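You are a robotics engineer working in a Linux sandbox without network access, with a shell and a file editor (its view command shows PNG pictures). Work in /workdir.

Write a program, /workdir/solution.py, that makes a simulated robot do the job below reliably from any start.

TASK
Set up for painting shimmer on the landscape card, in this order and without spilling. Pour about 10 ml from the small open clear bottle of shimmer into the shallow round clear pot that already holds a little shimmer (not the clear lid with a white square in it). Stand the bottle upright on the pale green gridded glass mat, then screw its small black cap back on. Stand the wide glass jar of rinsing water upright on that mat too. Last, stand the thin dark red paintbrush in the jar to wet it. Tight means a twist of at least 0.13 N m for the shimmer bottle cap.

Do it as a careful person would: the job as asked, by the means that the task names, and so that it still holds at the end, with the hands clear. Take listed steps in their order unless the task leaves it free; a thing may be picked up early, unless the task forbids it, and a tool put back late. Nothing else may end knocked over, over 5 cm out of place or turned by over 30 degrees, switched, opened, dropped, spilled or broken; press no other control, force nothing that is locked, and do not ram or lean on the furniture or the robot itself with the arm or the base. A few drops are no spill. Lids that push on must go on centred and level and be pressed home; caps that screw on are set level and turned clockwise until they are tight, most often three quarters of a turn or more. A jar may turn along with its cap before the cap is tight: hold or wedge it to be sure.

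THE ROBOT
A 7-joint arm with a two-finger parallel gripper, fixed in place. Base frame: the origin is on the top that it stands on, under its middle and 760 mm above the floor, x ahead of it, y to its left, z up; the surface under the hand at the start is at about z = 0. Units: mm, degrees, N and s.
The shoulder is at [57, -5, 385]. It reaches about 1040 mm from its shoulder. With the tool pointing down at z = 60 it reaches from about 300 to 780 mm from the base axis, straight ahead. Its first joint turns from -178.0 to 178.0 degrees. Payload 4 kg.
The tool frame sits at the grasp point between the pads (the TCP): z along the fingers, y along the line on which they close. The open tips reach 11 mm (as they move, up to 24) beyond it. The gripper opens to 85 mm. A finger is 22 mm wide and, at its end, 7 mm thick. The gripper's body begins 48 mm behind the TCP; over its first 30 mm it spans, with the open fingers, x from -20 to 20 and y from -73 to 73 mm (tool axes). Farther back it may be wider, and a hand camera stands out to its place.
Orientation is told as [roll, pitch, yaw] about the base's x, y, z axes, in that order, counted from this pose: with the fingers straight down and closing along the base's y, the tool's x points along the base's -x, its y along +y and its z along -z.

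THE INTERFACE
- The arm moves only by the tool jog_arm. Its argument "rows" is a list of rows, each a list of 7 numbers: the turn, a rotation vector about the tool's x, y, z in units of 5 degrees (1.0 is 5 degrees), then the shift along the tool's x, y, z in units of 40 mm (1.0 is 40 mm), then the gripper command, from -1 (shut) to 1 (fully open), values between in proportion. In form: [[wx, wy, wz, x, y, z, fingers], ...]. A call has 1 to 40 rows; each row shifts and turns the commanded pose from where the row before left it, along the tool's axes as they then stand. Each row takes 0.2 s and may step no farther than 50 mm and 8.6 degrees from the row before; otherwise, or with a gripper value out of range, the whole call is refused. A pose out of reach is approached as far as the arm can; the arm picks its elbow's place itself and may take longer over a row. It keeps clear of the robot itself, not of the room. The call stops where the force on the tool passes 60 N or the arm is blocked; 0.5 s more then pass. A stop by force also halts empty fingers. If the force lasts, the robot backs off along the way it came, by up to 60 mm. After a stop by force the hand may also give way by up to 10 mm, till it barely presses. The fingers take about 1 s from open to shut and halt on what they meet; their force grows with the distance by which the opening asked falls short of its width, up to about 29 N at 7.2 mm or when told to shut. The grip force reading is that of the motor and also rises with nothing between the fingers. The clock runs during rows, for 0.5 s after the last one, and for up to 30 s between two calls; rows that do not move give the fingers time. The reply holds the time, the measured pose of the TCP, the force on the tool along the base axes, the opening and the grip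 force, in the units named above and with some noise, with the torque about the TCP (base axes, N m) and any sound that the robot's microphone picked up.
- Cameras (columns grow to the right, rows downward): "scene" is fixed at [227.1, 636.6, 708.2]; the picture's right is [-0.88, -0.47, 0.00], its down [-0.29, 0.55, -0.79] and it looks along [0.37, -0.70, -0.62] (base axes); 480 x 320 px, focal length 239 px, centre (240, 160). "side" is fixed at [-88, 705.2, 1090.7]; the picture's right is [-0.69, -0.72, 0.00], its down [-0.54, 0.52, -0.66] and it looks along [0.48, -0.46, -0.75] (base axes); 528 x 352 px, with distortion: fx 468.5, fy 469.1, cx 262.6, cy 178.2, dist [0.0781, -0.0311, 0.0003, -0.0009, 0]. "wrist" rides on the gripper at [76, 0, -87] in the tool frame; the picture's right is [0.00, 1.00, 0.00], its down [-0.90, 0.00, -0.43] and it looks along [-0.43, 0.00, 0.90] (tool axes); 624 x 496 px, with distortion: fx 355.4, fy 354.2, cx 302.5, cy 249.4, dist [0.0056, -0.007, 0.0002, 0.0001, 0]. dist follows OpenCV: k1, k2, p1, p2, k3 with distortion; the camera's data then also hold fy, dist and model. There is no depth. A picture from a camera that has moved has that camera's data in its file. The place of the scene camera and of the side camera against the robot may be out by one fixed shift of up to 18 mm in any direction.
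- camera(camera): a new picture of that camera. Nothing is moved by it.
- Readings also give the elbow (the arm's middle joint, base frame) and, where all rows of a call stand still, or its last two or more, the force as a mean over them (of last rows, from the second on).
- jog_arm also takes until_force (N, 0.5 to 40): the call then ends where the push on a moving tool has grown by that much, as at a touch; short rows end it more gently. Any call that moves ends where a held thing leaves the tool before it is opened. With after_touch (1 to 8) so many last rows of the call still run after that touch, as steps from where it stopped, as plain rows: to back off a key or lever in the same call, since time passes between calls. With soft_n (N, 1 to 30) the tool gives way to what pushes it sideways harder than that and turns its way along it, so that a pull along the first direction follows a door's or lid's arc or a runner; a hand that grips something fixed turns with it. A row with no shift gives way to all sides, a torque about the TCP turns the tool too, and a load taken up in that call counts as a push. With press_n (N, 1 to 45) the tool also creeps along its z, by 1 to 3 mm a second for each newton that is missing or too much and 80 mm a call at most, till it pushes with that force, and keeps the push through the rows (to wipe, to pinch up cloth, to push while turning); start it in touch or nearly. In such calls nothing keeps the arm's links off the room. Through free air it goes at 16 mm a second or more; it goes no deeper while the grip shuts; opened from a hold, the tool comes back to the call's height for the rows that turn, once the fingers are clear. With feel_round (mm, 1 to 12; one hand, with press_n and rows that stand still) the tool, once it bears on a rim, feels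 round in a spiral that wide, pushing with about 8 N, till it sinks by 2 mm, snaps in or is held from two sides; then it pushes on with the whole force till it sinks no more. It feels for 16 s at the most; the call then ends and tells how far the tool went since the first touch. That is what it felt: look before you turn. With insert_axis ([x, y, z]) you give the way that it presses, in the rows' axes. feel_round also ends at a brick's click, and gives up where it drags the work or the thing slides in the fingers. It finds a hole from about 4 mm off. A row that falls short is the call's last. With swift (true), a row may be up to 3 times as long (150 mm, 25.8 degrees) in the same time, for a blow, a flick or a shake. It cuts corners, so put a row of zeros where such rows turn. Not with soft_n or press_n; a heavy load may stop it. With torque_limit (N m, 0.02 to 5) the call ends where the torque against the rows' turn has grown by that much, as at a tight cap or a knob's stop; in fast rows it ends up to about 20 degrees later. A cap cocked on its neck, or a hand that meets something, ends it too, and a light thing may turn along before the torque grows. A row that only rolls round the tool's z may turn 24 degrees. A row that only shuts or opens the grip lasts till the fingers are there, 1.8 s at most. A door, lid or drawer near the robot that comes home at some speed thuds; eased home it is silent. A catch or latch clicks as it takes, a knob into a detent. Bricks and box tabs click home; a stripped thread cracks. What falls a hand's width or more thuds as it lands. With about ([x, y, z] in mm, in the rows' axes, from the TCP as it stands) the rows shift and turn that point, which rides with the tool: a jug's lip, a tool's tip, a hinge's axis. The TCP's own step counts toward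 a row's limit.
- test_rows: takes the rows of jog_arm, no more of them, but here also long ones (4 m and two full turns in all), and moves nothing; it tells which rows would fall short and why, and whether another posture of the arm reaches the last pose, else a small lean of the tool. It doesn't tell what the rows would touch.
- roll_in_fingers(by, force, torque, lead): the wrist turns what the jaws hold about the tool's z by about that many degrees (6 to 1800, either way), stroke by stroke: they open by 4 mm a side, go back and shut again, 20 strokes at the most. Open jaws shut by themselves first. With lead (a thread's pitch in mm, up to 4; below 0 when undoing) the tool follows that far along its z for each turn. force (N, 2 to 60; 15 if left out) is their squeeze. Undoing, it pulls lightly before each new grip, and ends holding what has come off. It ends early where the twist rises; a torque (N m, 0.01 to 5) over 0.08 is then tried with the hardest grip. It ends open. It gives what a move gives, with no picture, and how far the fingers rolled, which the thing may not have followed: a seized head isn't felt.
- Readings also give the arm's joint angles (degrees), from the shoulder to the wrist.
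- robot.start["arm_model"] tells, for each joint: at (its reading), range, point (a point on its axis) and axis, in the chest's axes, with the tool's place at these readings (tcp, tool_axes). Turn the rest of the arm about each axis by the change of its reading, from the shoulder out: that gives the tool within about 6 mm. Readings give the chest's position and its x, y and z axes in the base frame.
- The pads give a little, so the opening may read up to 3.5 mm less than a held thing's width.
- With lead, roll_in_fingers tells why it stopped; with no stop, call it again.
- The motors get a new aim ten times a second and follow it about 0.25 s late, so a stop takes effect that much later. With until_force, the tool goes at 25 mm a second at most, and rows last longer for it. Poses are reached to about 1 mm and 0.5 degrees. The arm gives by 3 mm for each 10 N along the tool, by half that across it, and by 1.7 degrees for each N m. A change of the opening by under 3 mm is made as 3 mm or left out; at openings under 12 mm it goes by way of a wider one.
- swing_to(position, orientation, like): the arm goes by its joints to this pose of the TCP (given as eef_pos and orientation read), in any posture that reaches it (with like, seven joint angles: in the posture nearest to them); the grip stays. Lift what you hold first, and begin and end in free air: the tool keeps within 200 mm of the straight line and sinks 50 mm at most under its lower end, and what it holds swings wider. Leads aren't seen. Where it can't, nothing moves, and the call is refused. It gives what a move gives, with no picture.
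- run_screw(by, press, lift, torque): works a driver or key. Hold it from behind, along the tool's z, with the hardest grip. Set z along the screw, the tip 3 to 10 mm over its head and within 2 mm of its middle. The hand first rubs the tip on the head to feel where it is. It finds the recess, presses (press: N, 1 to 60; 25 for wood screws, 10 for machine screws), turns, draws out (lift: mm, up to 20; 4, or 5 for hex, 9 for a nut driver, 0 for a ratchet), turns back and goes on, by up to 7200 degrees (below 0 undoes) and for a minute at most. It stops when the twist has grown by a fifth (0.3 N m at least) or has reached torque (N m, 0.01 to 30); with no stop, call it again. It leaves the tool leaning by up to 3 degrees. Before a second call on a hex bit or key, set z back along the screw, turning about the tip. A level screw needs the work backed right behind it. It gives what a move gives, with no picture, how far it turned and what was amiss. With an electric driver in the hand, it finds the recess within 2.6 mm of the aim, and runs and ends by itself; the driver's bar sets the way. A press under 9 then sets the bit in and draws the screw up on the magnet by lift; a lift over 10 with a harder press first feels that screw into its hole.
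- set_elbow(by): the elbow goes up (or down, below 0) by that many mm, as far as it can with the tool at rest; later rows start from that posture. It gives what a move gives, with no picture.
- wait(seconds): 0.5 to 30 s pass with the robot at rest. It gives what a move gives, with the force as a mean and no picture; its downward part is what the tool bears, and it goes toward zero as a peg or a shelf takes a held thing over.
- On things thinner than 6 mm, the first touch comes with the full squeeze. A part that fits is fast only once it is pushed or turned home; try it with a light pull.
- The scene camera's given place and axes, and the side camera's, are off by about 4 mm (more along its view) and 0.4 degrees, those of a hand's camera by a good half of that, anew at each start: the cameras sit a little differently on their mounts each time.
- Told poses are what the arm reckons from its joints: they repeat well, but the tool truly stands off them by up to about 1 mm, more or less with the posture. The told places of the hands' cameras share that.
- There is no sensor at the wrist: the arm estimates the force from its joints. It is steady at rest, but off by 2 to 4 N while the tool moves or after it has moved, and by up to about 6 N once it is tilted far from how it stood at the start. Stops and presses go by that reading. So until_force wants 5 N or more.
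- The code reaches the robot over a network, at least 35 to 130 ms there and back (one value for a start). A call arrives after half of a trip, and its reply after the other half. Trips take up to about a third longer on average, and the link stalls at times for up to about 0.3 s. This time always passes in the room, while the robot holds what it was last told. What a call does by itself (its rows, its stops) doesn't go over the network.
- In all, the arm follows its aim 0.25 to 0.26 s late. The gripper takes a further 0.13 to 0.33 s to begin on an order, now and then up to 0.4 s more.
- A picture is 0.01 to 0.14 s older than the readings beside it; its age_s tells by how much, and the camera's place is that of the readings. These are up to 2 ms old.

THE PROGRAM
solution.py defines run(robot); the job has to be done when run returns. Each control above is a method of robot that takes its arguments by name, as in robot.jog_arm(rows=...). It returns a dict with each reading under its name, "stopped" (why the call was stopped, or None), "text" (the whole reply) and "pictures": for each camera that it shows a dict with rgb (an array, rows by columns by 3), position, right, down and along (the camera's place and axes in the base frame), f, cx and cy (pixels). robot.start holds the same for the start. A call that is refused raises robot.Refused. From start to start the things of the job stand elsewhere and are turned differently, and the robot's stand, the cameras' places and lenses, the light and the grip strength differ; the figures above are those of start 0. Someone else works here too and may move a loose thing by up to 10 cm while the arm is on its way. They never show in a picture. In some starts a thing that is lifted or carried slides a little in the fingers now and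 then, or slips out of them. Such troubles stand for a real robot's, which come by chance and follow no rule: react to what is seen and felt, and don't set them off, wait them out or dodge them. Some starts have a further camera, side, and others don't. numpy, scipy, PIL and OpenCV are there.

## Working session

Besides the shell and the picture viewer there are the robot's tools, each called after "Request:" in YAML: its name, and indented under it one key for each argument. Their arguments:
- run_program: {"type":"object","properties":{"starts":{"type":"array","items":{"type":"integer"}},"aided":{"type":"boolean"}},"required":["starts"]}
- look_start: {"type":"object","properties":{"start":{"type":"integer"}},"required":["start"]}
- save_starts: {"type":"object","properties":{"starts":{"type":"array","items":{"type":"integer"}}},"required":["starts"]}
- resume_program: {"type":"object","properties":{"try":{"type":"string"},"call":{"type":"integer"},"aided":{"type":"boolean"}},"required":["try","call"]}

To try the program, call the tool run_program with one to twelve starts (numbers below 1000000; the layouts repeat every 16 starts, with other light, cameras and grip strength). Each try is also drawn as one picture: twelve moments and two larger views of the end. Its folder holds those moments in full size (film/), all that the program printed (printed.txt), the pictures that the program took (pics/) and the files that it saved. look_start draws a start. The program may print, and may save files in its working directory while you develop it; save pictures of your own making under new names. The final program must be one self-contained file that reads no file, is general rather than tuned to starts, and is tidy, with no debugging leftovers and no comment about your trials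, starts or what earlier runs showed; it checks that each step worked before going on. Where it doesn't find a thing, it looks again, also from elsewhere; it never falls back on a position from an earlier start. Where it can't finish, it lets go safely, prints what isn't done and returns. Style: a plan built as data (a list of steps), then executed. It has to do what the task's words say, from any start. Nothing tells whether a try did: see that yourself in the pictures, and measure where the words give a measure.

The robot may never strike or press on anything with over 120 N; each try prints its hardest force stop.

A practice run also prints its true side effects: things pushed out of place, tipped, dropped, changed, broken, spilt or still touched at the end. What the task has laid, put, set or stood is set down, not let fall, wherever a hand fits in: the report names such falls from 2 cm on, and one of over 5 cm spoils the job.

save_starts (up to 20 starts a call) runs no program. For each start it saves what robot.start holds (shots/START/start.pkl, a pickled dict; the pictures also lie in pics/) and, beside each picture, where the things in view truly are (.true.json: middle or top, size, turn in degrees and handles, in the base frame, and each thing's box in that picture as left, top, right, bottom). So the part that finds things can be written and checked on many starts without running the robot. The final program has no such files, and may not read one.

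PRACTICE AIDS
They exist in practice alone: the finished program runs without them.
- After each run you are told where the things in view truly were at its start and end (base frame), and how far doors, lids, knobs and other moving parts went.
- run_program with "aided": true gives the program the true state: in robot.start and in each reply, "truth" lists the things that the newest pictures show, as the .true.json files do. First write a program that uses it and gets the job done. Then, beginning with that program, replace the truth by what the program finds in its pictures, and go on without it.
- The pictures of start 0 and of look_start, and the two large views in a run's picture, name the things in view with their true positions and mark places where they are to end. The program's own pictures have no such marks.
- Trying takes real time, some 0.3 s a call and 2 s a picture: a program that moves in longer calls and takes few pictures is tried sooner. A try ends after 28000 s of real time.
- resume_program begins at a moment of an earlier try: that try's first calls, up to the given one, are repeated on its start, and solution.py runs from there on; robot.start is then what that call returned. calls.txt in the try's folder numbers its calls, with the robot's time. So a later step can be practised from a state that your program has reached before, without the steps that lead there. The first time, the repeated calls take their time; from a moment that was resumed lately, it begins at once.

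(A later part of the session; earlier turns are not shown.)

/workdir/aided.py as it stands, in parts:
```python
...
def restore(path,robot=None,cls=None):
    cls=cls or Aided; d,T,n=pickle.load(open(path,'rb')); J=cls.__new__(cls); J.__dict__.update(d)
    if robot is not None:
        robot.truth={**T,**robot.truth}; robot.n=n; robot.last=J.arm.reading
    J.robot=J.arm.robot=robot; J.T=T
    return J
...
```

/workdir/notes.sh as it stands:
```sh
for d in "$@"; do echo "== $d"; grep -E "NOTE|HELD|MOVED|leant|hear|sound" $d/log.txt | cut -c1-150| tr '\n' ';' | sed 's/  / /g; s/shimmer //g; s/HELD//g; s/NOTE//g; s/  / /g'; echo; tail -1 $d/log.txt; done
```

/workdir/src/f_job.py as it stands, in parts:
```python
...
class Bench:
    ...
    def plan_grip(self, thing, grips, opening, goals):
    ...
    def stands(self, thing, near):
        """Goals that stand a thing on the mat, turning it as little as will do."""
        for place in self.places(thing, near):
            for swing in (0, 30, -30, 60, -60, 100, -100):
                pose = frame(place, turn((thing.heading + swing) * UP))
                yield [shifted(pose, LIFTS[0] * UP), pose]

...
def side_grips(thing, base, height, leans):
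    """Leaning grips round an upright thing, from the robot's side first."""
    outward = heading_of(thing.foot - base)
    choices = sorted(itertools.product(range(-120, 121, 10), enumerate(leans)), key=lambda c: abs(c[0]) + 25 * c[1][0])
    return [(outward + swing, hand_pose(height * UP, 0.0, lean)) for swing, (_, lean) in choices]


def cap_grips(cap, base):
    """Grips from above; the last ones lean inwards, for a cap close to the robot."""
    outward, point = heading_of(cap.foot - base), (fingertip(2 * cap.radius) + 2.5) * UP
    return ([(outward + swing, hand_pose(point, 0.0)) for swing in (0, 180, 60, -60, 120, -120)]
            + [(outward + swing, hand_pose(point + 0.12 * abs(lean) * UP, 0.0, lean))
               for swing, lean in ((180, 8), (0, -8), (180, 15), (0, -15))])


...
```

Request:
run_program:
  starts: [4,5,6,7,8,9,10,11,12,13,14,15]
  aided: true

```text
start 4: the program ran to its end; ended at 310 s after 158 calls; force stops 0; side effects: none; picture: runs/021_start4/film.png
truly, at the start (base frame, mm): shimmer bottle middle [578.0, 170.0, 37.0], turned 7.0 degrees; clear shimmer pot middle [379.0, 509.0, 15.0], turned -153.0 degrees; glass craft mat middle [290.0, 467.0, 3.0], turned -90.0 degrees; rinsing jar middle [574.0, 527.0, 37.0], turned -142.0 degrees; fine red paintbrush middle [317.0, 598.0, 7.0], turned 176.0 degrees; purple heat tool plug middle [738.0, 65.0, 110.0], turned -90.0 degrees; clamp lamp plug middle [738.0, -50.0, 110.0], turned -90.0 degrees; bead jar lid middle [675.0, 230.0, 44.0], turned -90.0 degrees; purple heat tool cord middle [491.0, -127.0, 6.0]; bead jar middle [675.0, 230.0, 23.0], turned -90.0 degrees; small glaze swatch middle [434.0, 214.0, 3.0], turned -62.0 degrees; clear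 pot lid middle [435.0, 217.0, 5.0], turned 136.0 degrees; clamp lamp cord middle [687.0, -131.0, 14.0]; purple heat tool middle [352.0, -150.0, 28.0], turned 180.0 degrees
truly, at the end (base frame, mm): shimmer bottle middle [424.0, 432.0, 42.0], turned -155.0 degrees; clear shimmer pot middle [379.0, 509.0, 15.0], turned -153.0 degrees; glass craft mat middle [290.0, 467.0, 3.0], turned -90.0 degrees; rinsing jar middle [574.0, 527.0, 37.0], turned -142.0 degrees; fine red paintbrush middle [317.0, 598.0, 7.0], turned 176.0 degrees; landscape card middle [298.0, 412.0, 7.0], turned -136.0 degrees; cloud stencil pack middle [272.0, 226.0, 4.0], turned -81.0 degrees; shimmer bottle cap middle [424.0, 432.0, 75.0], turned 108.0 degrees; red rubber stamp strip middle [277.0, 206.0, 2.0], turned -99.0 degrees; clear pot lid middle [435.0, 217.0, 5.0], turned 136.0 degrees; small glaze swatch middle [434.0, 214.0, 3.0], turned -62.0 degrees; white mixing cup middle [525.0, 435.0, 20.0], turned -90.0 degrees; navy card middle [190.0, 30.0, 0.0], turned -4.0 degrees
survey #24 36s; pour #56 143s; stand_bottle #68 16s; screw_cap #131 117s; FAILED stand the jar on the mat #135 Setback('the arm found no way to change its posture')

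start 5: the program ran to its end; ended at 189 s after 96 calls; force stops 0; side effects: none; picture: runs/021_start5/film.png
truly, at the start (base frame, mm): shimmer bottle middle [619.0, 683.0, 37.0], turned -116.0 degrees; clear shimmer pot middle [190.0, 441.0, 15.0], turned -158.0 degrees; glass craft mat middle [283.0, 390.0, 3.0], turned 0.0 degrees; rinsing jar middle [209.0, 777.0, 37.0], turned -61.0 degrees; fine red paintbrush middle [235.0, 261.0, 7.0], turned -147.0 degrees; sealed leaf stamp pack middle [60.0, 808.0, 390.0], turned 0.0 degrees; ochre pastel lid middle [23.0, 451.0, 12.0], turned 86.0 degrees; ochre pastel pan middle [23.0, 451.0, 7.0], turned 86.0 degrees; peach pastel lid middle [17.0, 542.0, 12.0], turned 103.0 degrees; peach pastel pan middle [17.0, 542.0, 7.0], turned 103.0 degrees; empty cellophane sleeve middle [-49.0, 342.0, 1.0], its own corners [[-74.0, 269.0, 0.0], [8.0, 289.0, 1.0], [-24.0, 415.0, 2.0], [-106.0, 395.0, 2.0]], 100% lying open; blue paintbrush middle [30.0, 623.0, 9.0], turned 0.0 degrees; white brush tray middle [30.0, 645.0, 7.0], turned 0.0 degrees; yellow paintbrush middle [30.0, 660.0, 8.0], turned 0.0 degrees; blank card middle [-175.0, 490.0, 0.0], turned 88.0 degrees; black ink pad lid middle [-150.0, 635.0, 14.0], turned 3.0 degrees
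truly, at the end (base frame, mm): shimmer bottle middle [208.0, 526.0, 42.0], turned -62.0 degrees; clear shimmer pot middle [190.0, 441.0, 15.0], turned -158.0 degrees; glass craft mat middle [283.0, 390.0, 3.0], turned 0.0 degrees; rinsing jar middle [209.0, 777.0, 37.0], turned -61.0 degrees; fine red paintbrush middle [235.0, 261.0, 7.0], turned -147.0 degrees; landscape card middle [338.0, 398.0, 7.0], turned -46.0 degrees; ochre pastel lid middle [23.0, 451.0, 12.0], turned 86.0 degrees; ochre pastel pan middle [23.0, 451.0, 7.0], turned 86.0 degrees; peach pastel lid middle [17.0, 542.0, 12.0], turned 103.0 degrees; peach pastel pan middle [17.0, 542.0, 7.0], turned 103.0 degrees; white mixing cup middle [315.0, 625.0, 20.0], turned 0.0 degrees; empty cellophane sleeve middle [-49.0, 342.0, 1.0], its own corners [[-74.0, 269.0, 0.0], [8.0, 289.0, 1.0], [-24.0, 415.0, 2.0], [-106.0, 395.0, 2.0]], 100% lying open; blue paintbrush middle [30.0, 623.0, 9.0], turned 0.0 degrees; white brush tray middle [30.0, 645.0, 7.0], turned 0.0 degrees; yellow paintbrush middle [30.0, 660.0, 8.0], turned 0.0 degrees; cloud stencil pack middle [524.0, 372.0, 4.0], turned 9.0 degrees
survey #22 32s; pour #52 150s; stand_bottle #62 14s; FAILED screw the cap on #71 Setback('the arm found no way to change its posture')

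start 6: the program ran to its end; ended at 234 s after 110 calls; force stops 0; side effects: none; picture: runs/021_start6/film.png
truly, at the start (base frame, mm): shimmer bottle middle [501.0, 650.0, 37.0], turned -39.0 degrees; clear shimmer pot middle [125.0, 370.0, 15.0], turned 118.0 degrees; glass craft mat middle [233.0, 340.0, 3.0], turned 0.0 degrees; rinsing jar middle [151.0, 718.0, 37.0], turned 82.0 degrees; fine red paintbrush middle [277.0, 243.0, 7.0], turned -22.0 degrees; shimmer bottle cap middle [350.0, 80.0, 7.0], turned 0.0 degrees
truly, at the end (base frame, mm): shimmer bottle middle [186.0, 432.0, 42.0], turned 35.0 degrees; clear shimmer pot middle [125.0, 370.0, 15.0], turned 118.0 degrees; glass craft mat middle [233.0, 340.0, 3.0], turned 0.0 degrees; rinsing jar middle [151.0, 718.0, 37.0], turned 82.0 degrees; fine red paintbrush middle [277.0, 243.0, 7.0], turned -22.0 degrees; landscape card middle [288.0, 348.0, 7.0], turned -46.0 degrees; white mixing cup middle [265.0, 575.0, 20.0], turned 0.0 degrees; cloud stencil pack middle [474.0, 322.0, 4.0], turned 9.0 degrees; ochre pastel lid middle [-27.0, 401.0, 12.0], turned 86.0 degrees; ochre pastel pan middle [-27.0, 401.0, 7.0], turned 86.0 degrees; red rubber stamp strip middle [494.0, 327.0, 2.0], turned -9.0 degrees; shimmer bottle cap middle [350.0, 80.0, 7.0], turned 0.0 degrees; peach pastel lid middle [-33.0, 492.0, 12.0], turned 103.0 degrees; clear pot lid middle [483.0, 485.0, 5.0], turned -134.0 degrees; peach pastel pan middle [-33.0, 492.0, 7.0], turned 103.0 degrees; small glaze swatch middle [486.0, 484.0, 3.0], turned 28.0 degrees
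survey #30 47s; pour #60 134s; stand_bottle #74 26s; FAILED screw the cap on #81 Setback('the arm found no way to change its posture')

start 7: the program ran to its end; ended at 304 s after 146 calls; force stops 0; side effects: water jar was dropped, not set down; rinsing jar was let fall 7 cm into its place; picture: runs/021_start7/film.png
truly, at the start (base frame, mm): shimmer bottle middle [298.0, 684.0, 37.0], turned 168.0 degrees; clear shimmer pot middle [520.0, 266.0, 15.0], turned -47.0 degrees; glass craft mat middle [383.0, 390.0, 3.0], turned 0.0 degrees; rinsing jar middle [293.0, 769.0, 37.0], turned -80.0 degrees; fine red paintbrush middle [310.0, 337.0, 7.0], turned -83.0 degrees; ochre pastel lid middle [123.0, 451.0, 12.0], turned 86.0 degrees; ochre pastel pan middle [123.0, 451.0, 7.0], turned 86.0 degrees; landscape card middle [438.0, 398.0, 7.0], turned -46.0 degrees; peach pastel lid middle [117.0, 542.0, 12.0], turned 103.0 degrees; empty cellophane sleeve middle [51.0, 342.0, 1.0], its own corners [[26.0, 269.0, 0.0], [108.0, 289.0, 1.0], [76.0, 415.0, 2.0], [-6.0, 395.0, 2.0]], 100% lying open; peach pastel pan middle [117.0, 542.0, 7.0], turned 103.0 degrees
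truly, at the end (base frame, mm): shimmer bottle middle [430.0, 275.0, 42.0], turned 15.0 degrees; clear shimmer pot middle [520.0, 266.0, 15.0], turned -47.0 degrees; glass craft mat middle [383.0, 390.0, 3.0], turned 0.0 degrees; rinsing jar middle [343.0, 747.0, 37.0], turned -66.0 degrees; fine red paintbrush middle [310.0, 337.0, 7.0], turned -83.0 degrees; white mixing cup middle [415.0, 625.0, 20.0], turned 0.0 degrees; with love foam sticker middle [420.0, 745.0, 1.0], turned 3.0 degrees; get well foam sticker middle [420.0, 775.0, 1.0], turned 3.0 degrees; sticker backing sheet middle [420.0, 775.0, 0.0], turned 3.0 degrees; good luck foam sticker middle [420.0, 805.0, 1.0], turned 3.0 degrees; brush pot middle [190.0, 765.0, 48.0], turned 0.0 degrees; small bead dish middle [530.0, 765.0, 12.0], turned 0.0 degrees; yellow paintbrush middle [130.0, 660.0, 8.0], turned 0.0 degrees; white brush tray middle [130.0, 645.0, 7.0], turned 0.0 degrees; blue paintbrush middle [130.0, 623.0, 9.0], turned 0.0 degrees; bead jar lid middle [620.0, 775.0, 44.0], turned 0.0 degrees
survey #22 35s; pour #52 137s; stand_bottle #62 16s; screw_cap #131 113s; FAILED stand the jar on the mat #146 Setback('the arm did not get through (stopped in row 9: the held thing left the tool; the commanded pose is now the measured one)')

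start 8: the program ran to its end; ended at 336 s after 171 calls; force stops 0; side effects: none; picture: runs/021_start8/film.png
truly, at the start (base frame, mm): shimmer bottle middle [520.0, 579.0, 37.0], turned 93.0 degrees; clear shimmer pot middle [193.0, 440.0, 15.0], turned -108.0 degrees; glass craft mat middle [283.0, 290.0, 3.0], turned 0.0 degrees; rinsing jar middle [223.0, 561.0, 37.0], turned 84.0 degrees; fine red paintbrush middle [252.0, 176.0, 7.0], turned -143.0 degrees; sealed leaf stamp pack middle [60.0, 708.0, 390.0], turned 0.0 degrees; white mixing cup middle [315.0, 525.0, 20.0], turned 0.0 degrees; peach pastel lid middle [17.0, 442.0, 12.0], turned 103.0 degrees; ochre pastel lid middle [23.0, 351.0, 12.0], turned 86.0 degrees; peach pastel pan middle [17.0, 442.0, 7.0], turned 103.0 degrees; landscape card middle [338.0, 298.0, 7.0], turned -46.0 degrees; ochre pastel pan middle [23.0, 351.0, 7.0], turned 86.0 degrees; blue paintbrush middle [30.0, 523.0, 9.0], turned 0.0 degrees; white brush tray middle [30.0, 545.0, 7.0], turned 0.0 degrees; yellow paintbrush middle [30.0, 560.0, 8.0], turned 0.0 degrees; brush pot middle [90.0, 665.0, 48.0], turned 0.0 degrees
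truly, at the end (base frame, mm): shimmer bottle middle [272.0, 401.0, 42.0], turned -110.0 degrees; clear shimmer pot middle [193.0, 440.0, 15.0], turned -108.0 degrees; glass craft mat middle [283.0, 290.0, 3.0], turned 0.0 degrees; rinsing jar middle [409.0, 419.0, 42.0], turned 54.0 degrees; fine red paintbrush middle [434.0, 415.0, 78.0], turned 170.0 degrees; shimmer bottle cap middle [272.0, 401.0, 75.0], turned -166.0 degrees; landscape card middle [338.0, 298.0, 7.0], turned -46.0 degrees; clear pot lid middle [533.0, 435.0, 5.0], turned -134.0 degrees; small glaze swatch middle [536.0, 434.0, 3.0], turned 28.0 degrees; cloud stencil pack middle [524.0, 272.0, 4.0], turned 9.0 degrees; white mixing cup middle [315.0, 525.0, 20.0], turned 0.0 degrees; red rubber stamp strip middle [544.0, 277.0, 2.0], turned -9.0 degrees; with love foam sticker middle [320.0, 645.0, 1.0], turned 3.0 degrees; small bead dish middle [430.0, 665.0, 12.0], turned 0.0 degrees; bead jar lid middle [520.0, 675.0, 44.0], turned 0.0 degrees; get well foam sticker middle [320.0, 675.0, 1.0], turned 3.0 degrees
survey #22 32s; pour #52 144s; stand_bottle #62 17s; screw_cap #119 102s; stand_jar #142 38s; wet_brush #171 41s

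start 9: the program ran to its end; ended at 337 s after 173 calls; force stops 0; side effects: none; picture: runs/021_start9/film.png
truly, at the start (base frame, mm): shimmer bottle middle [342.0, 511.0, 37.0], turned 94.0 degrees; clear shimmer pot middle [520.0, 210.0, 15.0], turned -48.0 degrees; glass craft mat middle [383.0, 290.0, 3.0], turned 0.0 degrees; rinsing jar middle [337.0, 646.0, 37.0], turned 95.0 degrees; fine red paintbrush middle [295.0, 243.0, 7.0], turned 47.0 degrees; sealed leaf stamp pack middle [160.0, 708.0, 390.0], turned 0.0 degrees; peach pastel lid middle [117.0, 442.0, 12.0], turned 103.0 degrees; blue paintbrush middle [130.0, 523.0, 9.0], turned 0.0 degrees; peach pastel pan middle [117.0, 442.0, 7.0], turned 103.0 degrees; yellow paintbrush middle [130.0, 560.0, 8.0], turned 0.0 degrees; white brush tray middle [130.0, 545.0, 7.0], turned 0.0 degrees; brush pot middle [190.0, 665.0, 48.0], turned 0.0 degrees; ochre pastel lid middle [123.0, 351.0, 12.0], turned 86.0 degrees; ochre pastel pan middle [123.0, 351.0, 7.0], turned 86.0 degrees; white mixing cup middle [415.0, 525.0, 20.0], turned 0.0 degrees; black ink pad lid middle [-50.0, 535.0, 14.0], turned 3.0 degrees
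truly, at the end (base frame, mm): shimmer bottle middle [434.0, 176.0, 42.0], turned -139.0 degrees; clear shimmer pot middle [520.0, 210.0, 15.0], turned -47.0 degrees; glass craft mat middle [383.0, 290.0, 3.0], turned 0.0 degrees; rinsing jar middle [337.0, 406.0, 42.0], turned 95.0 degrees; fine red paintbrush middle [316.0, 420.0, 78.0], turned -34.0 degrees; landscape card middle [438.0, 298.0, 7.0], turned -46.0 degrees; ochre pastel lid middle [123.0, 351.0, 12.0], turned 86.0 degrees; white mixing cup middle [415.0, 525.0, 20.0], turned 0.0 degrees; ochre pastel pan middle [123.0, 351.0, 7.0], turned 86.0 degrees; peach pastel lid middle [117.0, 442.0, 12.0], turned 103.0 degrees; shimmer bottle cap middle [434.0, 176.0, 75.0], turned -167.0 degrees; peach pastel pan middle [117.0, 442.0, 7.0], turned 103.0 degrees; blue paintbrush middle [130.0, 523.0, 9.0], turned 0.0 degrees; white brush tray middle [130.0, 545.0, 7.0], turned 0.0 degrees; yellow paintbrush middle [130.0, 560.0, 8.0], turned 0.0 degrees; empty cellophane sleeve middle [51.0, 242.0, 1.0], its own corners [[26.0, 169.0, 0.0], [108.0, 189.0, 1.0], [76.0, 315.0, 2.0], [-6.0, 295.0, 2.0]], 100% lying open
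survey #24 30s; pour #54 123s; stand_bottle #66 23s; screw_cap #123 100s; stand_jar #146 38s; wet_brush #173 37s

start 10: the program ran to its end; ended at 391 s after 177 calls; force stops 0; side effects: none; picture: runs/021_start10/film.png
truly, at the start (base frame, mm): shimmer bottle middle [678.0, 511.0, 37.0], turned 167.0 degrees; clear shimmer pot middle [432.0, 184.0, 15.0], turned 109.0 degrees; glass craft mat middle [333.0, 290.0, 3.0], turned 0.0 degrees; rinsing jar middle [270.0, 643.0, 37.0], turned -34.0 degrees; fine red paintbrush middle [290.0, 159.0, 7.0], turned 18.0 degrees; shimmer bottle cap middle [450.0, 30.0, 7.0], turned 0.0 degrees; red rubber stamp strip middle [594.0, 277.0, 2.0], turned -9.0 degrees; cloud stencil pack middle [574.0, 272.0, 4.0], turned 9.0 degrees; navy card middle [770.0, 190.0, 0.0], turned 86.0 degrees
truly, at the end (base frame, mm): shimmer bottle middle [463.0, 362.0, 42.0], turned -23.0 degrees; clear shimmer pot middle [432.0, 184.0, 15.0], turned 109.0 degrees; glass craft mat middle [333.0, 290.0, 3.0], turned 0.0 degrees; rinsing jar middle [269.0, 406.0, 42.0], turned -34.0 degrees; fine red paintbrush middle [267.0, 431.0, 78.0], turned -87.0 degrees; peach pastel lid middle [67.0, 442.0, 12.0], turned 103.0 degrees; ochre pastel lid middle [73.0, 351.0, 12.0], turned 86.0 degrees; peach pastel pan middle [67.0, 442.0, 7.0], turned 103.0 degrees; ochre pastel pan middle [73.0, 351.0, 7.0], turned 86.0 degrees; white mixing cup middle [365.0, 525.0, 20.0], turned 0.0 degrees; blue paintbrush middle [80.0, 523.0, 9.0], turned 0.0 degrees; shimmer bottle cap middle [463.0, 362.0, 75.0], turned -126.0 degrees; landscape card middle [388.0, 298.0, 7.0], turned -46.0 degrees; white brush tray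 middle [80.0, 545.0, 7.0], turned 0.0 degrees; yellow paintbrush middle [80.0, 560.0, 8.0], turned 0.0 degrees; brush pot middle [140.0, 665.0, 48.0], turned 0.0 degrees
truly, parts that move: heat tool switch slides from 0 (shut) to 12 (open) mm: 0 at the start, 0 to 0 on the way, 0 at the end
survey #24 32s; pour #54 162s; stand_bottle #64 16s; screw_cap #121 108s; stand_jar #148 44s; wet_brush #177 41s

start 11: the program ran to its end; ended at 350 s after 173 calls; force stops 0; side effects: none; picture: runs/021_start11/film.png
truly, at the start (base frame, mm): shimmer bottle middle [475.0, 560.0, 37.0], turned 8.0 degrees; clear shimmer pot middle [143.0, 409.0, 15.0], turned 157.0 degrees; glass craft mat middle [283.0, 290.0, 3.0], turned 0.0 degrees; rinsing jar middle [214.0, 607.0, 37.0], turned -158.0 degrees; fine red paintbrush middle [226.0, 191.0, 7.0], turned 148.0 degrees; landscape card middle [338.0, 298.0, 7.0], turned -46.0 degrees; white mixing cup middle [315.0, 525.0, 20.0], turned 0.0 degrees; ochre pastel lid middle [23.0, 351.0, 12.0], turned 86.0 degrees; ochre pastel pan middle [23.0, 351.0, 7.0], turned 86.0 degrees; peach pastel lid middle [17.0, 442.0, 12.0], turned 103.0 degrees; sealed leaf stamp pack middle [60.0, 708.0, 390.0], turned 0.0 degrees; peach pastel pan middle [17.0, 442.0, 7.0], turned 103.0 degrees; blue paintbrush middle [30.0, 523.0, 9.0], turned 0.0 degrees; white brush tray middle [30.0, 545.0, 7.0], turned 0.0 degrees; yellow paintbrush middle [30.0, 560.0, 8.0], turned 0.0 degrees; brush pot middle [90.0, 665.0, 48.0], turned 0.0 degrees
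truly, at the end (base frame, mm): shimmer bottle middle [228.0, 385.0, 42.0], turned -142.0 degrees; clear shimmer pot middle [143.0, 409.0, 15.0], turned 157.0 degrees; glass craft mat middle [283.0, 290.0, 3.0], turned 0.0 degrees; rinsing jar middle [396.0, 406.0, 42.0], turned 174.0 degrees; fine red paintbrush middle [421.0, 403.0, 78.0], turned 171.0 degrees; landscape card middle [338.0, 298.0, 7.0], turned -46.0 degrees; shimmer bottle cap middle [228.0, 385.0, 75.0], turned -125.0 degrees; cloud stencil pack middle [524.0, 272.0, 4.0], turned 9.0 degrees; clear pot lid middle [533.0, 435.0, 5.0], turned -134.0 degrees; small glaze swatch middle [536.0, 434.0, 3.0], turned 28.0 degrees; red rubber stamp strip middle [544.0, 277.0, 2.0], turned -9.0 degrees; white mixing cup middle [315.0, 525.0, 20.0], turned 0.0 degrees; with love foam sticker middle [320.0, 645.0, 1.0], turned 3.0 degrees; small bead dish middle [430.0, 665.0, 12.0], turned 0.0 degrees; bead jar lid middle [520.0, 675.0, 44.0], turned 0.0 degrees; bead jar middle [520.0, 675.0, 23.0], turned 0.0 degrees
survey #22 26s; pour #52 152s; stand_bottle #62 14s; screw_cap #119 99s; stand_jar #142 37s; wet_brush #173 43s

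start 12: the program ran to its end; ended at 357 s after 173 calls; force stops 0; side effects: none; picture: runs/021_start12/film.png
truly, at the start (base frame, mm): shimmer bottle middle [429.0, 623.0, 37.0], turned 34.0 degrees; clear shimmer pot middle [466.0, 473.0, 15.0], turned 53.0 degrees; glass craft mat middle [333.0, 390.0, 3.0], turned 0.0 degrees; rinsing jar middle [261.0, 733.0, 37.0], turned 116.0 degrees; fine red paintbrush middle [384.0, 230.0, 7.0], turned 10.0 degrees; landscape card middle [388.0, 398.0, 7.0], turned -46.0 degrees; white mixing cup middle [365.0, 625.0, 20.0], turned 0.0 degrees; cloud stencil pack middle [574.0, 372.0, 4.0], turned 9.0 degrees; ochre pastel lid middle [73.0, 451.0, 12.0], turned 86.0 degrees; red rubber stamp strip middle [594.0, 377.0, 2.0], turned -9.0 degrees; ochre pastel pan middle [73.0, 451.0, 7.0], turned 86.0 degrees; clear pot lid middle [583.0, 535.0, 5.0], turned -134.0 degrees; small glaze swatch middle [586.0, 534.0, 3.0], turned 28.0 degrees; shimmer bottle cap middle [450.0, 130.0, 7.0], turned 0.0 degrees; peach pastel lid middle [67.0, 542.0, 12.0], turned 103.0 degrees
truly, at the end (base frame, mm): shimmer bottle middle [358.0, 515.0, 42.0], turned -87.0 degrees; clear shimmer pot middle [466.0, 473.0, 15.0], turned 53.0 degrees; glass craft mat middle [333.0, 390.0, 3.0], turned 0.0 degrees; rinsing jar middle [219.0, 499.0, 42.0], turned 116.0 degrees; fine red paintbrush middle [212.0, 523.0, 78.0], turned -77.0 degrees; ochre pastel lid middle [73.0, 451.0, 12.0], turned 86.0 degrees; peach pastel lid middle [67.0, 542.0, 12.0], turned 103.0 degrees; ochre pastel pan middle [73.0, 451.0, 7.0], turned 86.0 degrees; peach pastel pan middle [67.0, 542.0, 7.0], turned 103.0 degrees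; shimmer bottle cap middle [358.0, 515.0, 75.0], turned -123.0 degrees; blue paintbrush middle [80.0, 623.0, 9.0], turned 0.0 degrees; white brush tray middle [80.0, 645.0, 7.0], turned 0.0 degrees; yellow paintbrush middle [80.0, 660.0, 8.0], turned 0.0 degrees; white mixing cup middle [365.0, 625.0, 20.0], turned 0.0 degrees; empty cellophane sleeve middle [1.0, 342.0, 1.0], its own corners [[-24.0, 269.0, 0.0], [58.0, 289.0, 1.0], [26.0, 415.0, 2.0], [-56.0, 395.0, 2.0]], 100% lying open; landscape card middle [388.0, 398.0, 7.0], turned -46.0 degrees
survey #22 32s; pour #52 155s; stand_bottle #62 17s; screw_cap #117 96s; stand_jar #140 38s; wet_brush #173 57s

start 13: the program ran to its end; ended at 362 s after 178 calls; force stops 0; side effects: none; picture: runs/021_start13/film.png
truly, at the start (base frame, mm): shimmer bottle middle [351.0, 575.0, 37.0], turned 0.0 degrees; clear shimmer pot middle [511.0, 258.0, 15.0], turned -168.0 degrees; glass craft mat middle [383.0, 340.0, 3.0], turned 0.0 degrees; rinsing jar middle [297.0, 700.0, 37.0], turned -174.0 degrees; fine red paintbrush middle [486.0, 172.0, 7.0], turned -176.0 degrees; shimmer bottle cap middle [500.0, 80.0, 7.0], turned 0.0 degrees; red rubber stamp strip middle [644.0, 327.0, 2.0], turned -9.0 degrees; cloud stencil pack middle [624.0, 322.0, 4.0], turned 9.0 degrees; landscape card middle [438.0, 348.0, 7.0], turned -46.0 degrees; navy card middle [820.0, 240.0, 0.0], turned 86.0 degrees
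truly, at the end (base frame, mm): shimmer bottle middle [388.0, 256.0, 42.0], turned 157.0 degrees; clear shimmer pot middle [511.0, 258.0, 15.0], turned -168.0 degrees; glass craft mat middle [383.0, 340.0, 3.0], turned 0.0 degrees; rinsing jar middle [296.0, 457.0, 42.0], turned -144.0 degrees; fine red paintbrush middle [274.0, 469.0, 78.0], turned -28.0 degrees; shimmer bottle cap middle [388.0, 256.0, 75.0], turned -159.0 degrees; landscape card middle [438.0, 348.0, 7.0], turned -46.0 degrees; white mixing cup middle [415.0, 575.0, 20.0], turned 0.0 degrees; cloud stencil pack middle [624.0, 322.0, 4.0], turned 9.0 degrees; red rubber stamp strip middle [644.0, 327.0, 2.0], turned -9.0 degrees; ochre pastel lid middle [123.0, 401.0, 12.0], turned 86.0 degrees; ochre pastel pan middle [123.0, 401.0, 7.0], turned 86.0 degrees; peach pastel lid middle [117.0, 492.0, 12.0], turned 103.0 degrees; peach pastel pan middle [117.0, 492.0, 7.0], turned 103.0 degrees; with love foam sticker middle [420.0, 695.0, 1.0], turned 3.0 degrees; blue paintbrush middle [130.0, 573.0, 9.0], turned 0.0 degrees
survey #24 37s; pour #56 153s; stand_bottle #68 16s; screw_cap #128 107s; stand_jar #151 33s; wet_brush #178 38s

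start 14: the program ran to its end; ended at 344 s after 176 calls; force stops 0; side effects: none; picture: runs/021_start14/film.png
truly, at the start (base frame, mm): shimmer bottle middle [734.0, 473.0, 37.0], turned 56.0 degrees; clear shimmer pot middle [524.0, 395.0, 15.0], turned 10.0 degrees; glass craft mat middle [383.0, 290.0, 3.0], turned 0.0 degrees; rinsing jar middle [296.0, 540.0, 37.0], turned 88.0 degrees; fine red paintbrush middle [294.0, 207.0, 7.0], turned -105.0 degrees; shimmer bottle cap middle [500.0, 30.0, 7.0], turned 0.0 degrees; red rubber stamp strip middle [644.0, 277.0, 2.0], turned -9.0 degrees; cloud stencil pack middle [624.0, 272.0, 4.0], turned 9.0 degrees; landscape card middle [438.0, 298.0, 7.0], turned -46.0 degrees; navy card middle [820.0, 190.0, 0.0], turned 86.0 degrees
truly, at the end (base frame, mm): shimmer bottle middle [439.0, 421.0, 42.0], turned -92.0 degrees; clear shimmer pot middle [524.0, 395.0, 15.0], turned 10.0 degrees; glass craft mat middle [383.0, 290.0, 3.0], turned 0.0 degrees; rinsing jar middle [297.0, 407.0, 42.0], turned 88.0 degrees; fine red paintbrush middle [285.0, 430.0, 78.0], turned -61.0 degrees; peach pastel lid middle [117.0, 442.0, 12.0], turned 103.0 degrees; shimmer bottle cap middle [439.0, 421.0, 75.0], turned -123.0 degrees; ochre pastel lid middle [123.0, 351.0, 12.0], turned 86.0 degrees; peach pastel pan middle [117.0, 442.0, 7.0], turned 103.0 degrees; ochre pastel pan middle [123.0, 351.0, 7.0], turned 86.0 degrees; blue paintbrush middle [130.0, 523.0, 9.0], turned 0.0 degrees; white brush tray middle [130.0, 545.0, 7.0], turned 0.0 degrees; white mixing cup middle [415.0, 525.0, 20.0], turned 0.0 degrees; yellow paintbrush middle [130.0, 560.0, 8.0], turned 0.0 degrees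; landscape card middle [438.0, 298.0, 7.0], turned -46.0 degrees; brush pot middle [190.0, 665.0, 48.0], turned 0.0 degrees
survey #22 33s; pour #52 125s; stand_bottle #62 15s; screw_cap #122 106s; stand_jar #145 36s; wet_brush #176 47s

start 15: the program ran to its end; ended at 374 s after 179 calls; force stops 0; side effects: none; picture: runs/021_start15/film.png
truly, at the start (base frame, mm): shimmer bottle middle [557.0, 630.0, 37.0], turned 43.0 degrees; clear shimmer pot middle [550.0, 260.0, 15.0], turned -97.0 degrees; glass craft mat middle [433.0, 390.0, 3.0], turned 0.0 degrees; rinsing jar middle [355.0, 741.0, 37.0], turned -5.0 degrees; fine red paintbrush middle [366.0, 339.0, 7.0], turned 172.0 degrees; blank card middle [-25.0, 490.0, 0.0], turned 88.0 degrees; ochre pastel lid middle [173.0, 451.0, 12.0], turned 86.0 degrees; peach pastel lid middle [167.0, 542.0, 12.0], turned 103.0 degrees; ochre pastel pan middle [173.0, 451.0, 7.0], turned 86.0 degrees; black ink pad lid middle [0.0, 635.0, 14.0], turned 3.0 degrees; peach pastel pan middle [167.0, 542.0, 7.0], turned 103.0 degrees; empty cellophane sleeve middle [101.0, 342.0, 1.0], its own corners [[76.0, 269.0, 0.0], [158.0, 289.0, 1.0], [126.0, 415.0, 2.0], [44.0, 395.0, 2.0]], 100% lying open; punch lever middle [-210.0, 540.0, 71.0], turned to -0.0 degrees (shut 0.0, open 16.0); black ink pad middle [0.0, 635.0, 8.0], turned 3.0 degrees; blue paintbrush middle [180.0, 623.0, 9.0], turned 0.0 degrees; sealed leaf stamp pack middle [210.0, 808.0, 390.0], turned 0.0 degrees
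truly, at the end (base frame, mm): shimmer bottle middle [459.0, 259.0, 42.0], turned -178.0 degrees; clear shimmer pot middle [550.0, 260.0, 15.0], turned -97.0 degrees; glass craft mat middle [433.0, 390.0, 3.0], turned 0.0 degrees; rinsing jar middle [354.0, 510.0, 42.0], turned 25.0 degrees; fine red paintbrush middle [367.0, 532.0, 78.0], turned -121.0 degrees; ochre pastel lid middle [173.0, 451.0, 12.0], turned 86.0 degrees; peach pastel lid middle [167.0, 542.0, 12.0], turned 103.0 degrees; ochre pastel pan middle [173.0, 451.0, 7.0], turned 86.0 degrees; peach pastel pan middle [167.0, 542.0, 7.0], turned 103.0 degrees; blue paintbrush middle [180.0, 623.0, 9.0], turned 0.0 degrees; white mixing cup middle [465.0, 625.0, 20.0], turned 0.0 degrees; white brush tray middle [180.0, 645.0, 7.0], turned 0.0 degrees; landscape card middle [488.0, 398.0, 7.0], turned -46.0 degrees; yellow paintbrush middle [180.0, 660.0, 8.0], turned 0.0 degrees; shimmer bottle cap middle [459.0, 259.0, 75.0], turned -167.0 degrees; brush pot middle [240.0, 765.0, 48.0], turned 0.0 degrees
truly, parts that move: punch lever turns from 0 (shut) to 16 (open) degrees: -0 at the start, -0 to -0 on the way, -0 at the end
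survey #28 36s; pour #58 144s; stand_bottle #72 27s; screw_cap #129 98s; stand_jar #152 38s; wet_brush #179 39s
```

```bash
cd /workdir; sh notes.sh runs/021_start{4,5,6,7} 2>/dev/null || bash notes.sh runs/021_start{4,5,6,7}; for s in 4 5 6 7; do grep -E "^#" runs/021_start$s/log.txt | tail -5 | cut -c1-190; echo; done; grep -h MOVED runs/021*/log.txt; grep -c "cap landed" runs/021*/log.txt | tr '\n' ' '
```

```text
== runs/021_start4
 bottle [-0. -0.2 -0. ] 0 0; bottle [ 0.6 -0.1 0.5] 0 0; bottle [ 0.1 -0.3 0.6] 30 30; bottle [0.2 0.7 0.6] 50 50; last tilt 80.493; bottle [0.2 0.1 0.5] 80 80; bottle [0.4 0.2 0.5] 80 80; bottle [0.1 0.1 0.5] 0 0; cap [-0.1 0. 0. ] 0 0; cap [ 0.4 0.3 -0.7] 0 0; cap [ 0.4 -0.3 -0.2] 0 0; cap [-0.1 -0.1 0. ] 0 0; cap landed [ 0.1 1.1 74. ]; cap [ 0.5 -0.5 0. ] 0 0; cap landed [-0.4 -0.4 74. ]; cap [ 0. -0.3 0. ] 0 0; cap landed [ 1.3 -1. 66. ]; cap [ 0. -0.3 0. ] 0 0; cap [ 0.4 -0.1 -1.2] 0 0; cap turned 65.89896134900656; cap [0.6 0.8 1.4] 0 1; cap turned 65.60070969126747; cap top 101.4;
survey #24 36s; pour #56 143s; stand_bottle #68 16s; screw_cap #131 117s; FAILED stand the jar on the mat #135 Setback('the arm found no way to change its posture')
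== runs/021_start5
 bottle [ 0.4 -1. 0.6] 0 0; bottle [ 0.5 -0.6 0.2] 0 0; bottle [ 0.1 -1.4 0.1] 30 30; bottle [-0.1 -0.4 -0.5] 50 50; last tilt 80.82399999999996; bottle [ 0.1 -0.3 -0.4] 81 81; bottle [-0.7 -0.6 -0.4] 81 81; bottle [-0.4 -0.6 0.2] 0 0;
survey #22 32s; pour #52 150s; stand_bottle #62 14s; FAILED screw the cap on #71 Setback('the arm found no way to change its posture')
== runs/021_start6
 bottle [ 0. -0.3 0. ] 0 0; bottle [ 0.3 -0.5 -0.1] 0 0; bottle [ 0.3 -0.2 0.4] 30 30; bottle [-0.1 0.1 -0.6] 50 50; last tilt 81.59600000000003; bottle [-0.1 0.6 -0.1] 82 82; bottle [ 0.2 0.4 -0.1] 82 82; bottle [0.1 0.5 1. ] 0 0;
survey #30 47s; pour #60 134s; stand_bottle #74 26s; FAILED screw the cap on #81 Setback('the arm found no way to change its posture')
== runs/021_start7
 bottle [-0.1 -0.5 -0.1] 0 0; bottle [-4.5 0.3 5. ] 0 0; bottle [-0.7 0.6 -0.5] 30 30; bottle [-0.8 0.1 -0.1] 50 50; last tilt 82.81599999999997; bottle [-1.1 0.4 -0.7] 83 83; bottle [-1. 0.2 -0.5] 83 83; bottle [-0.6 0. 0.1] 0 0; cap [ 0.3 -1. 0. ] 0 0; cap [-0.4 -0.9 0.2] 0 0; cap [ 0.4 -0.4 0.3] 0 0; cap [-0.2 -0.5 -0. ] 0 0; cap landed [ 1.3 -0.4 74. ]; cap [-0.4 -1.2 -0. ] 0 0; cap landed [-0.3 0. 74. ]; cap [-0.5 -1. -0.1] 0 0; cap landed [-0.2 1.2 73.9]; cap [-0.2 -0.8 -0. ] 0 0; cap landed [-0.6 -0.7 74. ]; cap [-0.1 -0.8 -0.1] 0 0; cap landed [ 1.3 0.3 65.9]; cap [-0.1 -0.8 -0.1] 0 0; cap [-0.6 0.2 0.3] 0 0; cap turned 64.10057712131109; cap [1. 0.5 1.6] 0 0; cap turned 63.70106742578585; cap top 101.2; rinsing jar [0. 0.1 0. ] 0 0;
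survey #22 35s; pour #52 137s; stand_bottle #62 16s; screw_cap #131 113s; FAILED stand the jar on the mat #146 Setback('the arm did not get through (stopped in row 9: the held thing left the tool; the commanded pose is now the measured one)')
#131 camera wrist screw_cap/bottle:close_views
#132 jog_arm  6 t 279.4 [277.6, 464.4, 279.4] [0.1, -25.4, 64.6] F [2.1, -0.5, 1.1] M [-0.06, 0.06, -0.12] gap 85.2 0.0 q [21, 39, -68, 111, 68, 43, 121]
#133 swing_to  0 t 286.7 [222.3, 343.8, 249.6] [0.2, 0.1, -115.3] F [1.2, -0.2, 0.8] M [-0.04, -0.02, -0.17] gap 85.2 0.0 q [64, 21, -1, 113, 1, 46, -1]
#134 swing_to  0 t 299.2 [221.9, 343.7, 250.0] [0.2, 0.1, -115.2] F [2.6, -0.3, 0.4] M [-0.02, 0.2, -0.29] gap 85.2 0.1 q [50, 23, -20, 112, -169, -47, 169]
#135 swing_to  0 t 309.7 [222.1, 343.4, 249.5] [-0.3, 0.1, -115.2] F [0.3, 0.6, 1.0] M [-0.3, 0.04, -0.15] gap 85.2 0.0 q [77, 21, 16, 113, -9, 46, 9]

#67 jog_arm  8 t 152.6 [243.5, 325.8, 251.9] [0.0, -5.1, -116.2] F [-1.1, -0.8, 0.0] M [0.15, -0.16, -0.08] gap 85.2 0.2 q [37, 28, -33, 108, 18, 55, -15]
#68 swing_to  0 t 155.4 [246.2, 330.5, 249.9] [0.2, -0.1, -119.3] F [-0.6, -0.2, -0.7] M [-0.06, -0.01, -0.17] gap 85.2 0.1 q [59, 21, -2, 112, 1, 46, -1]
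#69 swing_to  0 t 167.4 [245.9, 331.2, 249.6] [0.2, -0.3, -119.3] F [0.1, -0.2, -1.0] M [0.16, 0.03, -0.37] gap 85.2 0.0 q [43, 24, -23, 112, -168, -48, 167]
#70 swing_to  0 t 178.7 [246.2, 330.8, 249.6] [0.0, -0.1, -119.5] F [-1.1, -0.1, -0.1] M [-0.01, -0.12, -0.22] gap 85.2 0.0 q [74, 22, 18, 113, -9, 47, 10]
#71 swing_to  0 t 188.2 [201.8, 410.9, 271.5] [-21.8, 21.1, -149.2] F [-0.7, -0.4, -1.0] M [0.41, -0.08, -0.24] gap 85.2 0.0 q [84, 14, 20, 131, 120, -13, -154] stops so far: 1 stopped: the 

#77 jog_arm  8 t 185.9 [209.5, 314.3, 295.0] [-0.4, 31.0, 63.5] F [2.1, 0.7, -1.5] M [-0.14, 0.3, -0.08] gap 85.3 0.0 q [100, 50, 68, 89, 151, -99, 36]
#78 swing_to  0 t 194.6 [226.2, 342.1, 250.2] [-0.1, -0.1, -115.9] F [2.0, 1.2, -1.1] M [-0.1, 0.3, 0.12] gap 85.3 0.1 q [64, 21, 0, 112, 0, 46, 1]
#79 swing_to  0 t 204.7 [225.7, 341.6, 249.9] [0.0, 0.2, -115.7] F [2.1, 0.8, 0.1] M [-0.08, 0.36, 0.07] gap 85.3 0.0 q [48, 23, -21, 112, -169, -47, 169]
#80 swing_to  0 t 214.9 [225.4, 342.6, 249.5] [-0.2, -0.1, -115.8] F [-0.4, 0.7, -0.4] M [-0.09, 0.03, 0.01] gap 85.3 0.1 q [76, 22, 16, 113, -8, 47, 8]
#81 swing_to  0 t 233.9 [225.2, 342.1, 249.8] [-0.2, 0.0, -115.7] F [-0.2, 0.2, 0.0] M [0.01, 0.03, 0.05] gap 85.3 0.0 q [79, 22, 20, 113, 170, -47, -169]

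#142 jog_arm {'until_force': 10} 6 t 296.3 [293.2, 768.7, 52.4] [-0.2, 47.7, -47.0] F [0.3, 0.7, 0.5] M [-0.06, -0.15, 0.0] gap 85.0 0.0 q [58, 93, 6, 16, 122, -68, -84]
#143 jog_arm  1 t 298.0 [293.2, 768.8, 52.9] [-0.1, 48.2, -46.9] F [0.8, 0.4, 1.3] M [-0.05, -0.11, -0.02] gap 69.4 30.1 q [58, 93, 6, 16, 122, -68, -84] mean force: [0.53, 0.4, 1.24]
#144 camera wrist stand_jar:stand_jar
#145 jog_arm  4 t 301.4 [293.3, 768.7, 72.3] [-0.1, 48.2, -47.0] F [0.1, -1.7, -2.2] M [0.2, 0.09, -0.4] gap 69.4 29.9 q [58, 90, 6, 20, 122, -68, -83]
#146 jog_arm  29 t 303.9 [354.3, 700.0, 142.6] [-0.3, 48.5, -47.2] F [1.9, -0.7, 2.2] M [-0.02, 0.17, -0.09] gap 10.9 1.2 q [51, 78, 4, 36, 124, -71, -75] stopped in row 9: the held thing le

runs/021_start10/log.txt:1 runs/021_start11/log.txt:1 runs/021_start12/log.txt:1 runs/021_start13/log.txt:2 runs/021_start14/log.txt:2 runs/021_start15/log.txt:1 runs/021_start4/log.txt:3 runs/021_start5/log.txt:0 runs/021_start6/log.txt:0 runs/021_start7/log.txt:5 runs/021_start8/log.txt:1 runs/021_start9/log.txt:1 
```

```bash
cd /workdir && python - <<'EOF'
import re,glob
for s in range(4,16):
    out=[]
    for l in open(f'runs/021_start{s}/log.txt'):
        m=re.match(r'\s+HELD (.*?) \[(.*)\] (\S+) (\S+)',l)
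        if m:
            d=[float(x) for x in m[2].split()]
            if max(abs(d[0]),abs(d[2]))>2.4 or (abs(float(m[3])-float(m[4]))>1.5 and 'brush' not in m[1]): out.append((m[1].split()[-1],d,m[3],m[4]))
    g=re.findall(r'gap 36\.\d (\S+)',open(f'runs/021_start{s}/log.txt').read())
    print(s,g[:1],out)
EOF
```

```text
4 ['40.7'] []
5 [] []
6 [] []
7 ['30.1'] [('bottle', [-4.5, 0.3, 5.0], '0', '0')]
8 ['28.4'] [('paintbrush', [-14.9, -0.2, 0.5], '51', '63')]
9 ['38.6'] [('cap', [2.6, 0.2, 2.0], '0', '0'), ('paintbrush', [-15.1, -0.4, 0.2], '50', '63')]
10 [] [('paintbrush', [-16.2, -1.5, -0.8], '51', '63')]
11 ['26.9'] [('paintbrush', [-14.9, 0.1, -0.5], '51', '63')]
12 ['39.6'] [('cap', [-0.6, -0.5, 2.8], '0', '0'), ('paintbrush', [-15.0, -0.4, 0.2], '51', '63')]
13 [] [('paintbrush', [-13.8, -0.5, -0.4], '51', '63')]
14 ['29.5'] [('cap', [-0.9, 0.1, 2.7], '0', '0'), ('paintbrush', [-14.4, 0.8, 0.5], '51', '63')]
15 ['35.9'] [('paintbrush', [-14.8, -0.3, -0.4], '51', '63')]
```

```bash
cd /workdir && grep "^#71" runs/021_start5/log.txt | cut -c150-; cat > t_swing2.py <<'EOF'
from aided import *
np.set_printoptions(precision=0,suppress=True,linewidth=200)
class Stop(Exception): pass
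for s,name in ((4,'jar'),(5,'cap'),(6,'cap')):
    J=restore(f'runs/021_start{s}/state_failed.pkl'); t=getattr(J,name)
    print(s,open(f'runs/021_start{s}/trace.txt').read().count('close_views'),t.foot)
    def take(way): 
        print('hub',J.pilot.hub(way[0][-1])[:3,3],J.pilot.hub(way[0][-1])[:3,2]*100,'goal',way[0][-1][:3,3]); print(np.array(way[1])); raise Stop
    J.pilot.take=take
    try:
        if name=='cap': g,w=J.plan_grip(t,cap_grips(t,J.desk.base),50,J.cap_places)
        else: g,w=J.plan_grip(t,side_grips(t,J.desk.base,53,(35,20,48,60)),85,lambda:J.stands(t,t.foot))
        take(w)
    except Stop: pass
EOF
python t_swing2.py; grep -E "^#" runs/021_start4/log.txt | tail -12 | head -8| cut -c1-190;  grep -E "^#" runs/021_start6/log.txt | tail -9 | head -5| cut -c1-190; tail -32 runs/021_start6/calls.txt | tr '\n' ';'
```

```text
 -13, -154] stops so far: 1 stopped: the arm was blocked (arm near the robot's body); the commanded pose is now the measured one
4 2 [574. 527.   0.]
hub [367. 447. 306.] [ 47.  33. -82.] goal [534. 499. 123.]
[[  21.   38.  -66.  111.  -97.  -54.   86.]
 [  21.   38.  -66.  111.   83.   54.  -94.]
 [ 116.   58.   97.  114.  -81.   55.   42.]
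 [ 114.   69.  107.  114.  -87.   69.   43.]
 [  18.   68. -100.  111.  101.   94.  -94.]
 [ 116.   58.   97.  114.   99.  -55. -138.]
 [  18.   68. -100.  111.  -79.  -94.   86.]
 [  17.   48.  -80.  111.   90.   68.  -96.]
 [  17.   48.  -80.  111.  -90.  -68.   84.]
 [ 114.   69.  107.  114.   93.  -69. -137.]
 [ 116.   46.   85.  114.  -72.   40.   38.]
 [ 116.   46.   85.  114.  108.  -40. -142.]
 [  17.   59.  -91.  111.   96.   81.  -95.]
 [  17.   59.  -91.  111.  -84.  -81.   85.]
 [  30.   30.  -49.  111. -104.  -42.   89.]
 [  30.   30.  -49.  111.   76.   42.  -91.]]
5 0 [400. 130.   0.]
hub [246. 331. 250.] [   0.    0. -100.] goal [400. 130. 111.]
[[ 112.   58.   97.  114.  122.  -83. -157.]
 [ 112.   47.   85.  114.  -50.   70.   14.]
 [ 112.   58.   97.  114.  -58.   83.   23.]
 [ 110.   69.  108.  114.  116.  -96. -150.]
 [ 110.   69.  108.  114.  -64.   96.   30.]
 [ 108.   36.   71.  114.  -40.   60.    3.]
 [ 112.   47.   85.  114.  130.  -70. -166.]]
6 0 [350.  80.   0.]
hub [226. 342. 250.] [   0.    0. -100.] goal [350.  80. 111.]
[[ 114.   69.  108.  114.  116.  -96. -159.]
 [ 115.   47.   85.  114.  -50.   70.    5.]
 [ 116.   58.   97.  114.  -58.   83.   14.]
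 [ 114.   69.  108.  114.  -64.   96.   21.]
 [ 116.   58.   97.  114.  122.  -83. -166.]]
#124 jog_arm {'press_n': 1} 6 t 267.2 [423.9, 432.0, 106.2] [0.1, -0.1, -14.5] F [0.5, 0.2, 0.3] M [-0.12, 0.06, -0.07] gap 0.0 32.8 q [25, 66, -51, 79, 54, 61, 79] mean force: [0.44, 0.22, 
#125 jog_arm  2 t 268.0 [424.4, 431.4, 115.4] [0.5, 0.0, -14.5] F [2.1, -0.5, -0.4] M [0.05, 0.16, -0.11] gap 4.1 0.0 q [24, 65, -52, 80, 54, 61, 80] stopped in row 2: the held thing left th
#126 jog_arm  3 t 269.4 [424.2, 429.8, 200.6] [0.5, -0.1, -14.5] F [1.6, 1.0, -0.8] M [-0.26, 0.09, -0.1] gap 4.1 0.0 q [23, 58, -55, 77, 48, 69, 83]
#127 jog_arm  1 t 271.4 [424.0, 430.0, 200.3] [0.5, -0.1, -14.4] F [1.6, 1.1, -0.8] M [-0.26, 0.09, -0.1] gap 85.2 0.0 q [24, 58, -55, 77, 48, 69, 83] mean force: [1.63, 1.07, -0.74]
#128 jog_arm  7 t 273.5 [375.7, 419.0, 174.6] [-0.2, -25.3, 14.6] F [1.5, 2.0, 1.0] M [-0.38, 0.23, -0.14] gap 85.2 0.0 q [34, 48, -46, 108, 81, 52, 66]
#129 camera wrist screw_cap/bottle:close_views
#130 jog_arm  9 t 276.9 [401.0, 386.9, 173.5] [0.2, -25.5, 64.6] F [1.8, 1.0, 1.1] M [-0.4, 0.2, 0.08] gap 85.2 0.1 q [6, 51, -57, 115, 87, 30, 125]
#131 camera wrist screw_cap/bottle:close_views
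#73 jog_arm  5 t 178.9 [206.0, 387.6, 173.9] [-0.3, -25.3, 114.2] F [1.1, 2.5, 0.9] M [-0.3, 0.1, 0.34] gap 85.3 0.1 q [66, 31, 17, 128, 104, -32, 132]
#74 camera wrist stand_bottle/bottle:close_views
#75 jog_arm  12 t 182.6 [392.6, 167.3, 138.1] [0.0, 31.0, 63.6] F [0.4, 1.3, 0.5] M [0.03, 0.11, 0.11] gap 85.3 0.1 q [71, 64, 60, 95, 148, -73, 62]
#76 camera wrist screw_cap/cap:close_views
#77 jog_arm  8 t 185.9 [209.5, 314.3, 295.0] [-0.4, 31.0, 63.5] F [2.1, 0.7, -1.5] M [-0.14, 0.3, -0.08] gap 85.3 0.0 q [100, 50, 68, 89, 151, -99, 36]
50 114.6 s camera;51 117.1 s jog_arm;52 117.2 s camera;53 119.0 s jog_arm;54 120.6 s jog_arm;55 125.8 s jog_arm;56 125.8 s camera;57 136.4 s wait;58 136.5 s camera;59 141.7 s jog_arm;60 141.8 s camera;61 143.8 s jog_arm;62 146.2 s jog_arm;63 148.7 s jog_arm;64 150.2 s jog_arm;65 152.0 s jog_arm;66 153.2 s jog_arm;67 157.0 s jog_arm;68 166.3 s swing_to;69 168.4 s jog_arm;70 168.5 s camera;71 170.8 s jog_arm;72 177.3 s swing_to;73 178.9 s jog_arm;74 179.0 s camera;75 182.6 s jog_arm;76 182.7 s camera;77 185.9 s jog_arm;78 194.6 s swing_to;79 204.7 s swing_to;80 214.9 s swing_to;81 233.9 s swing_to;
```

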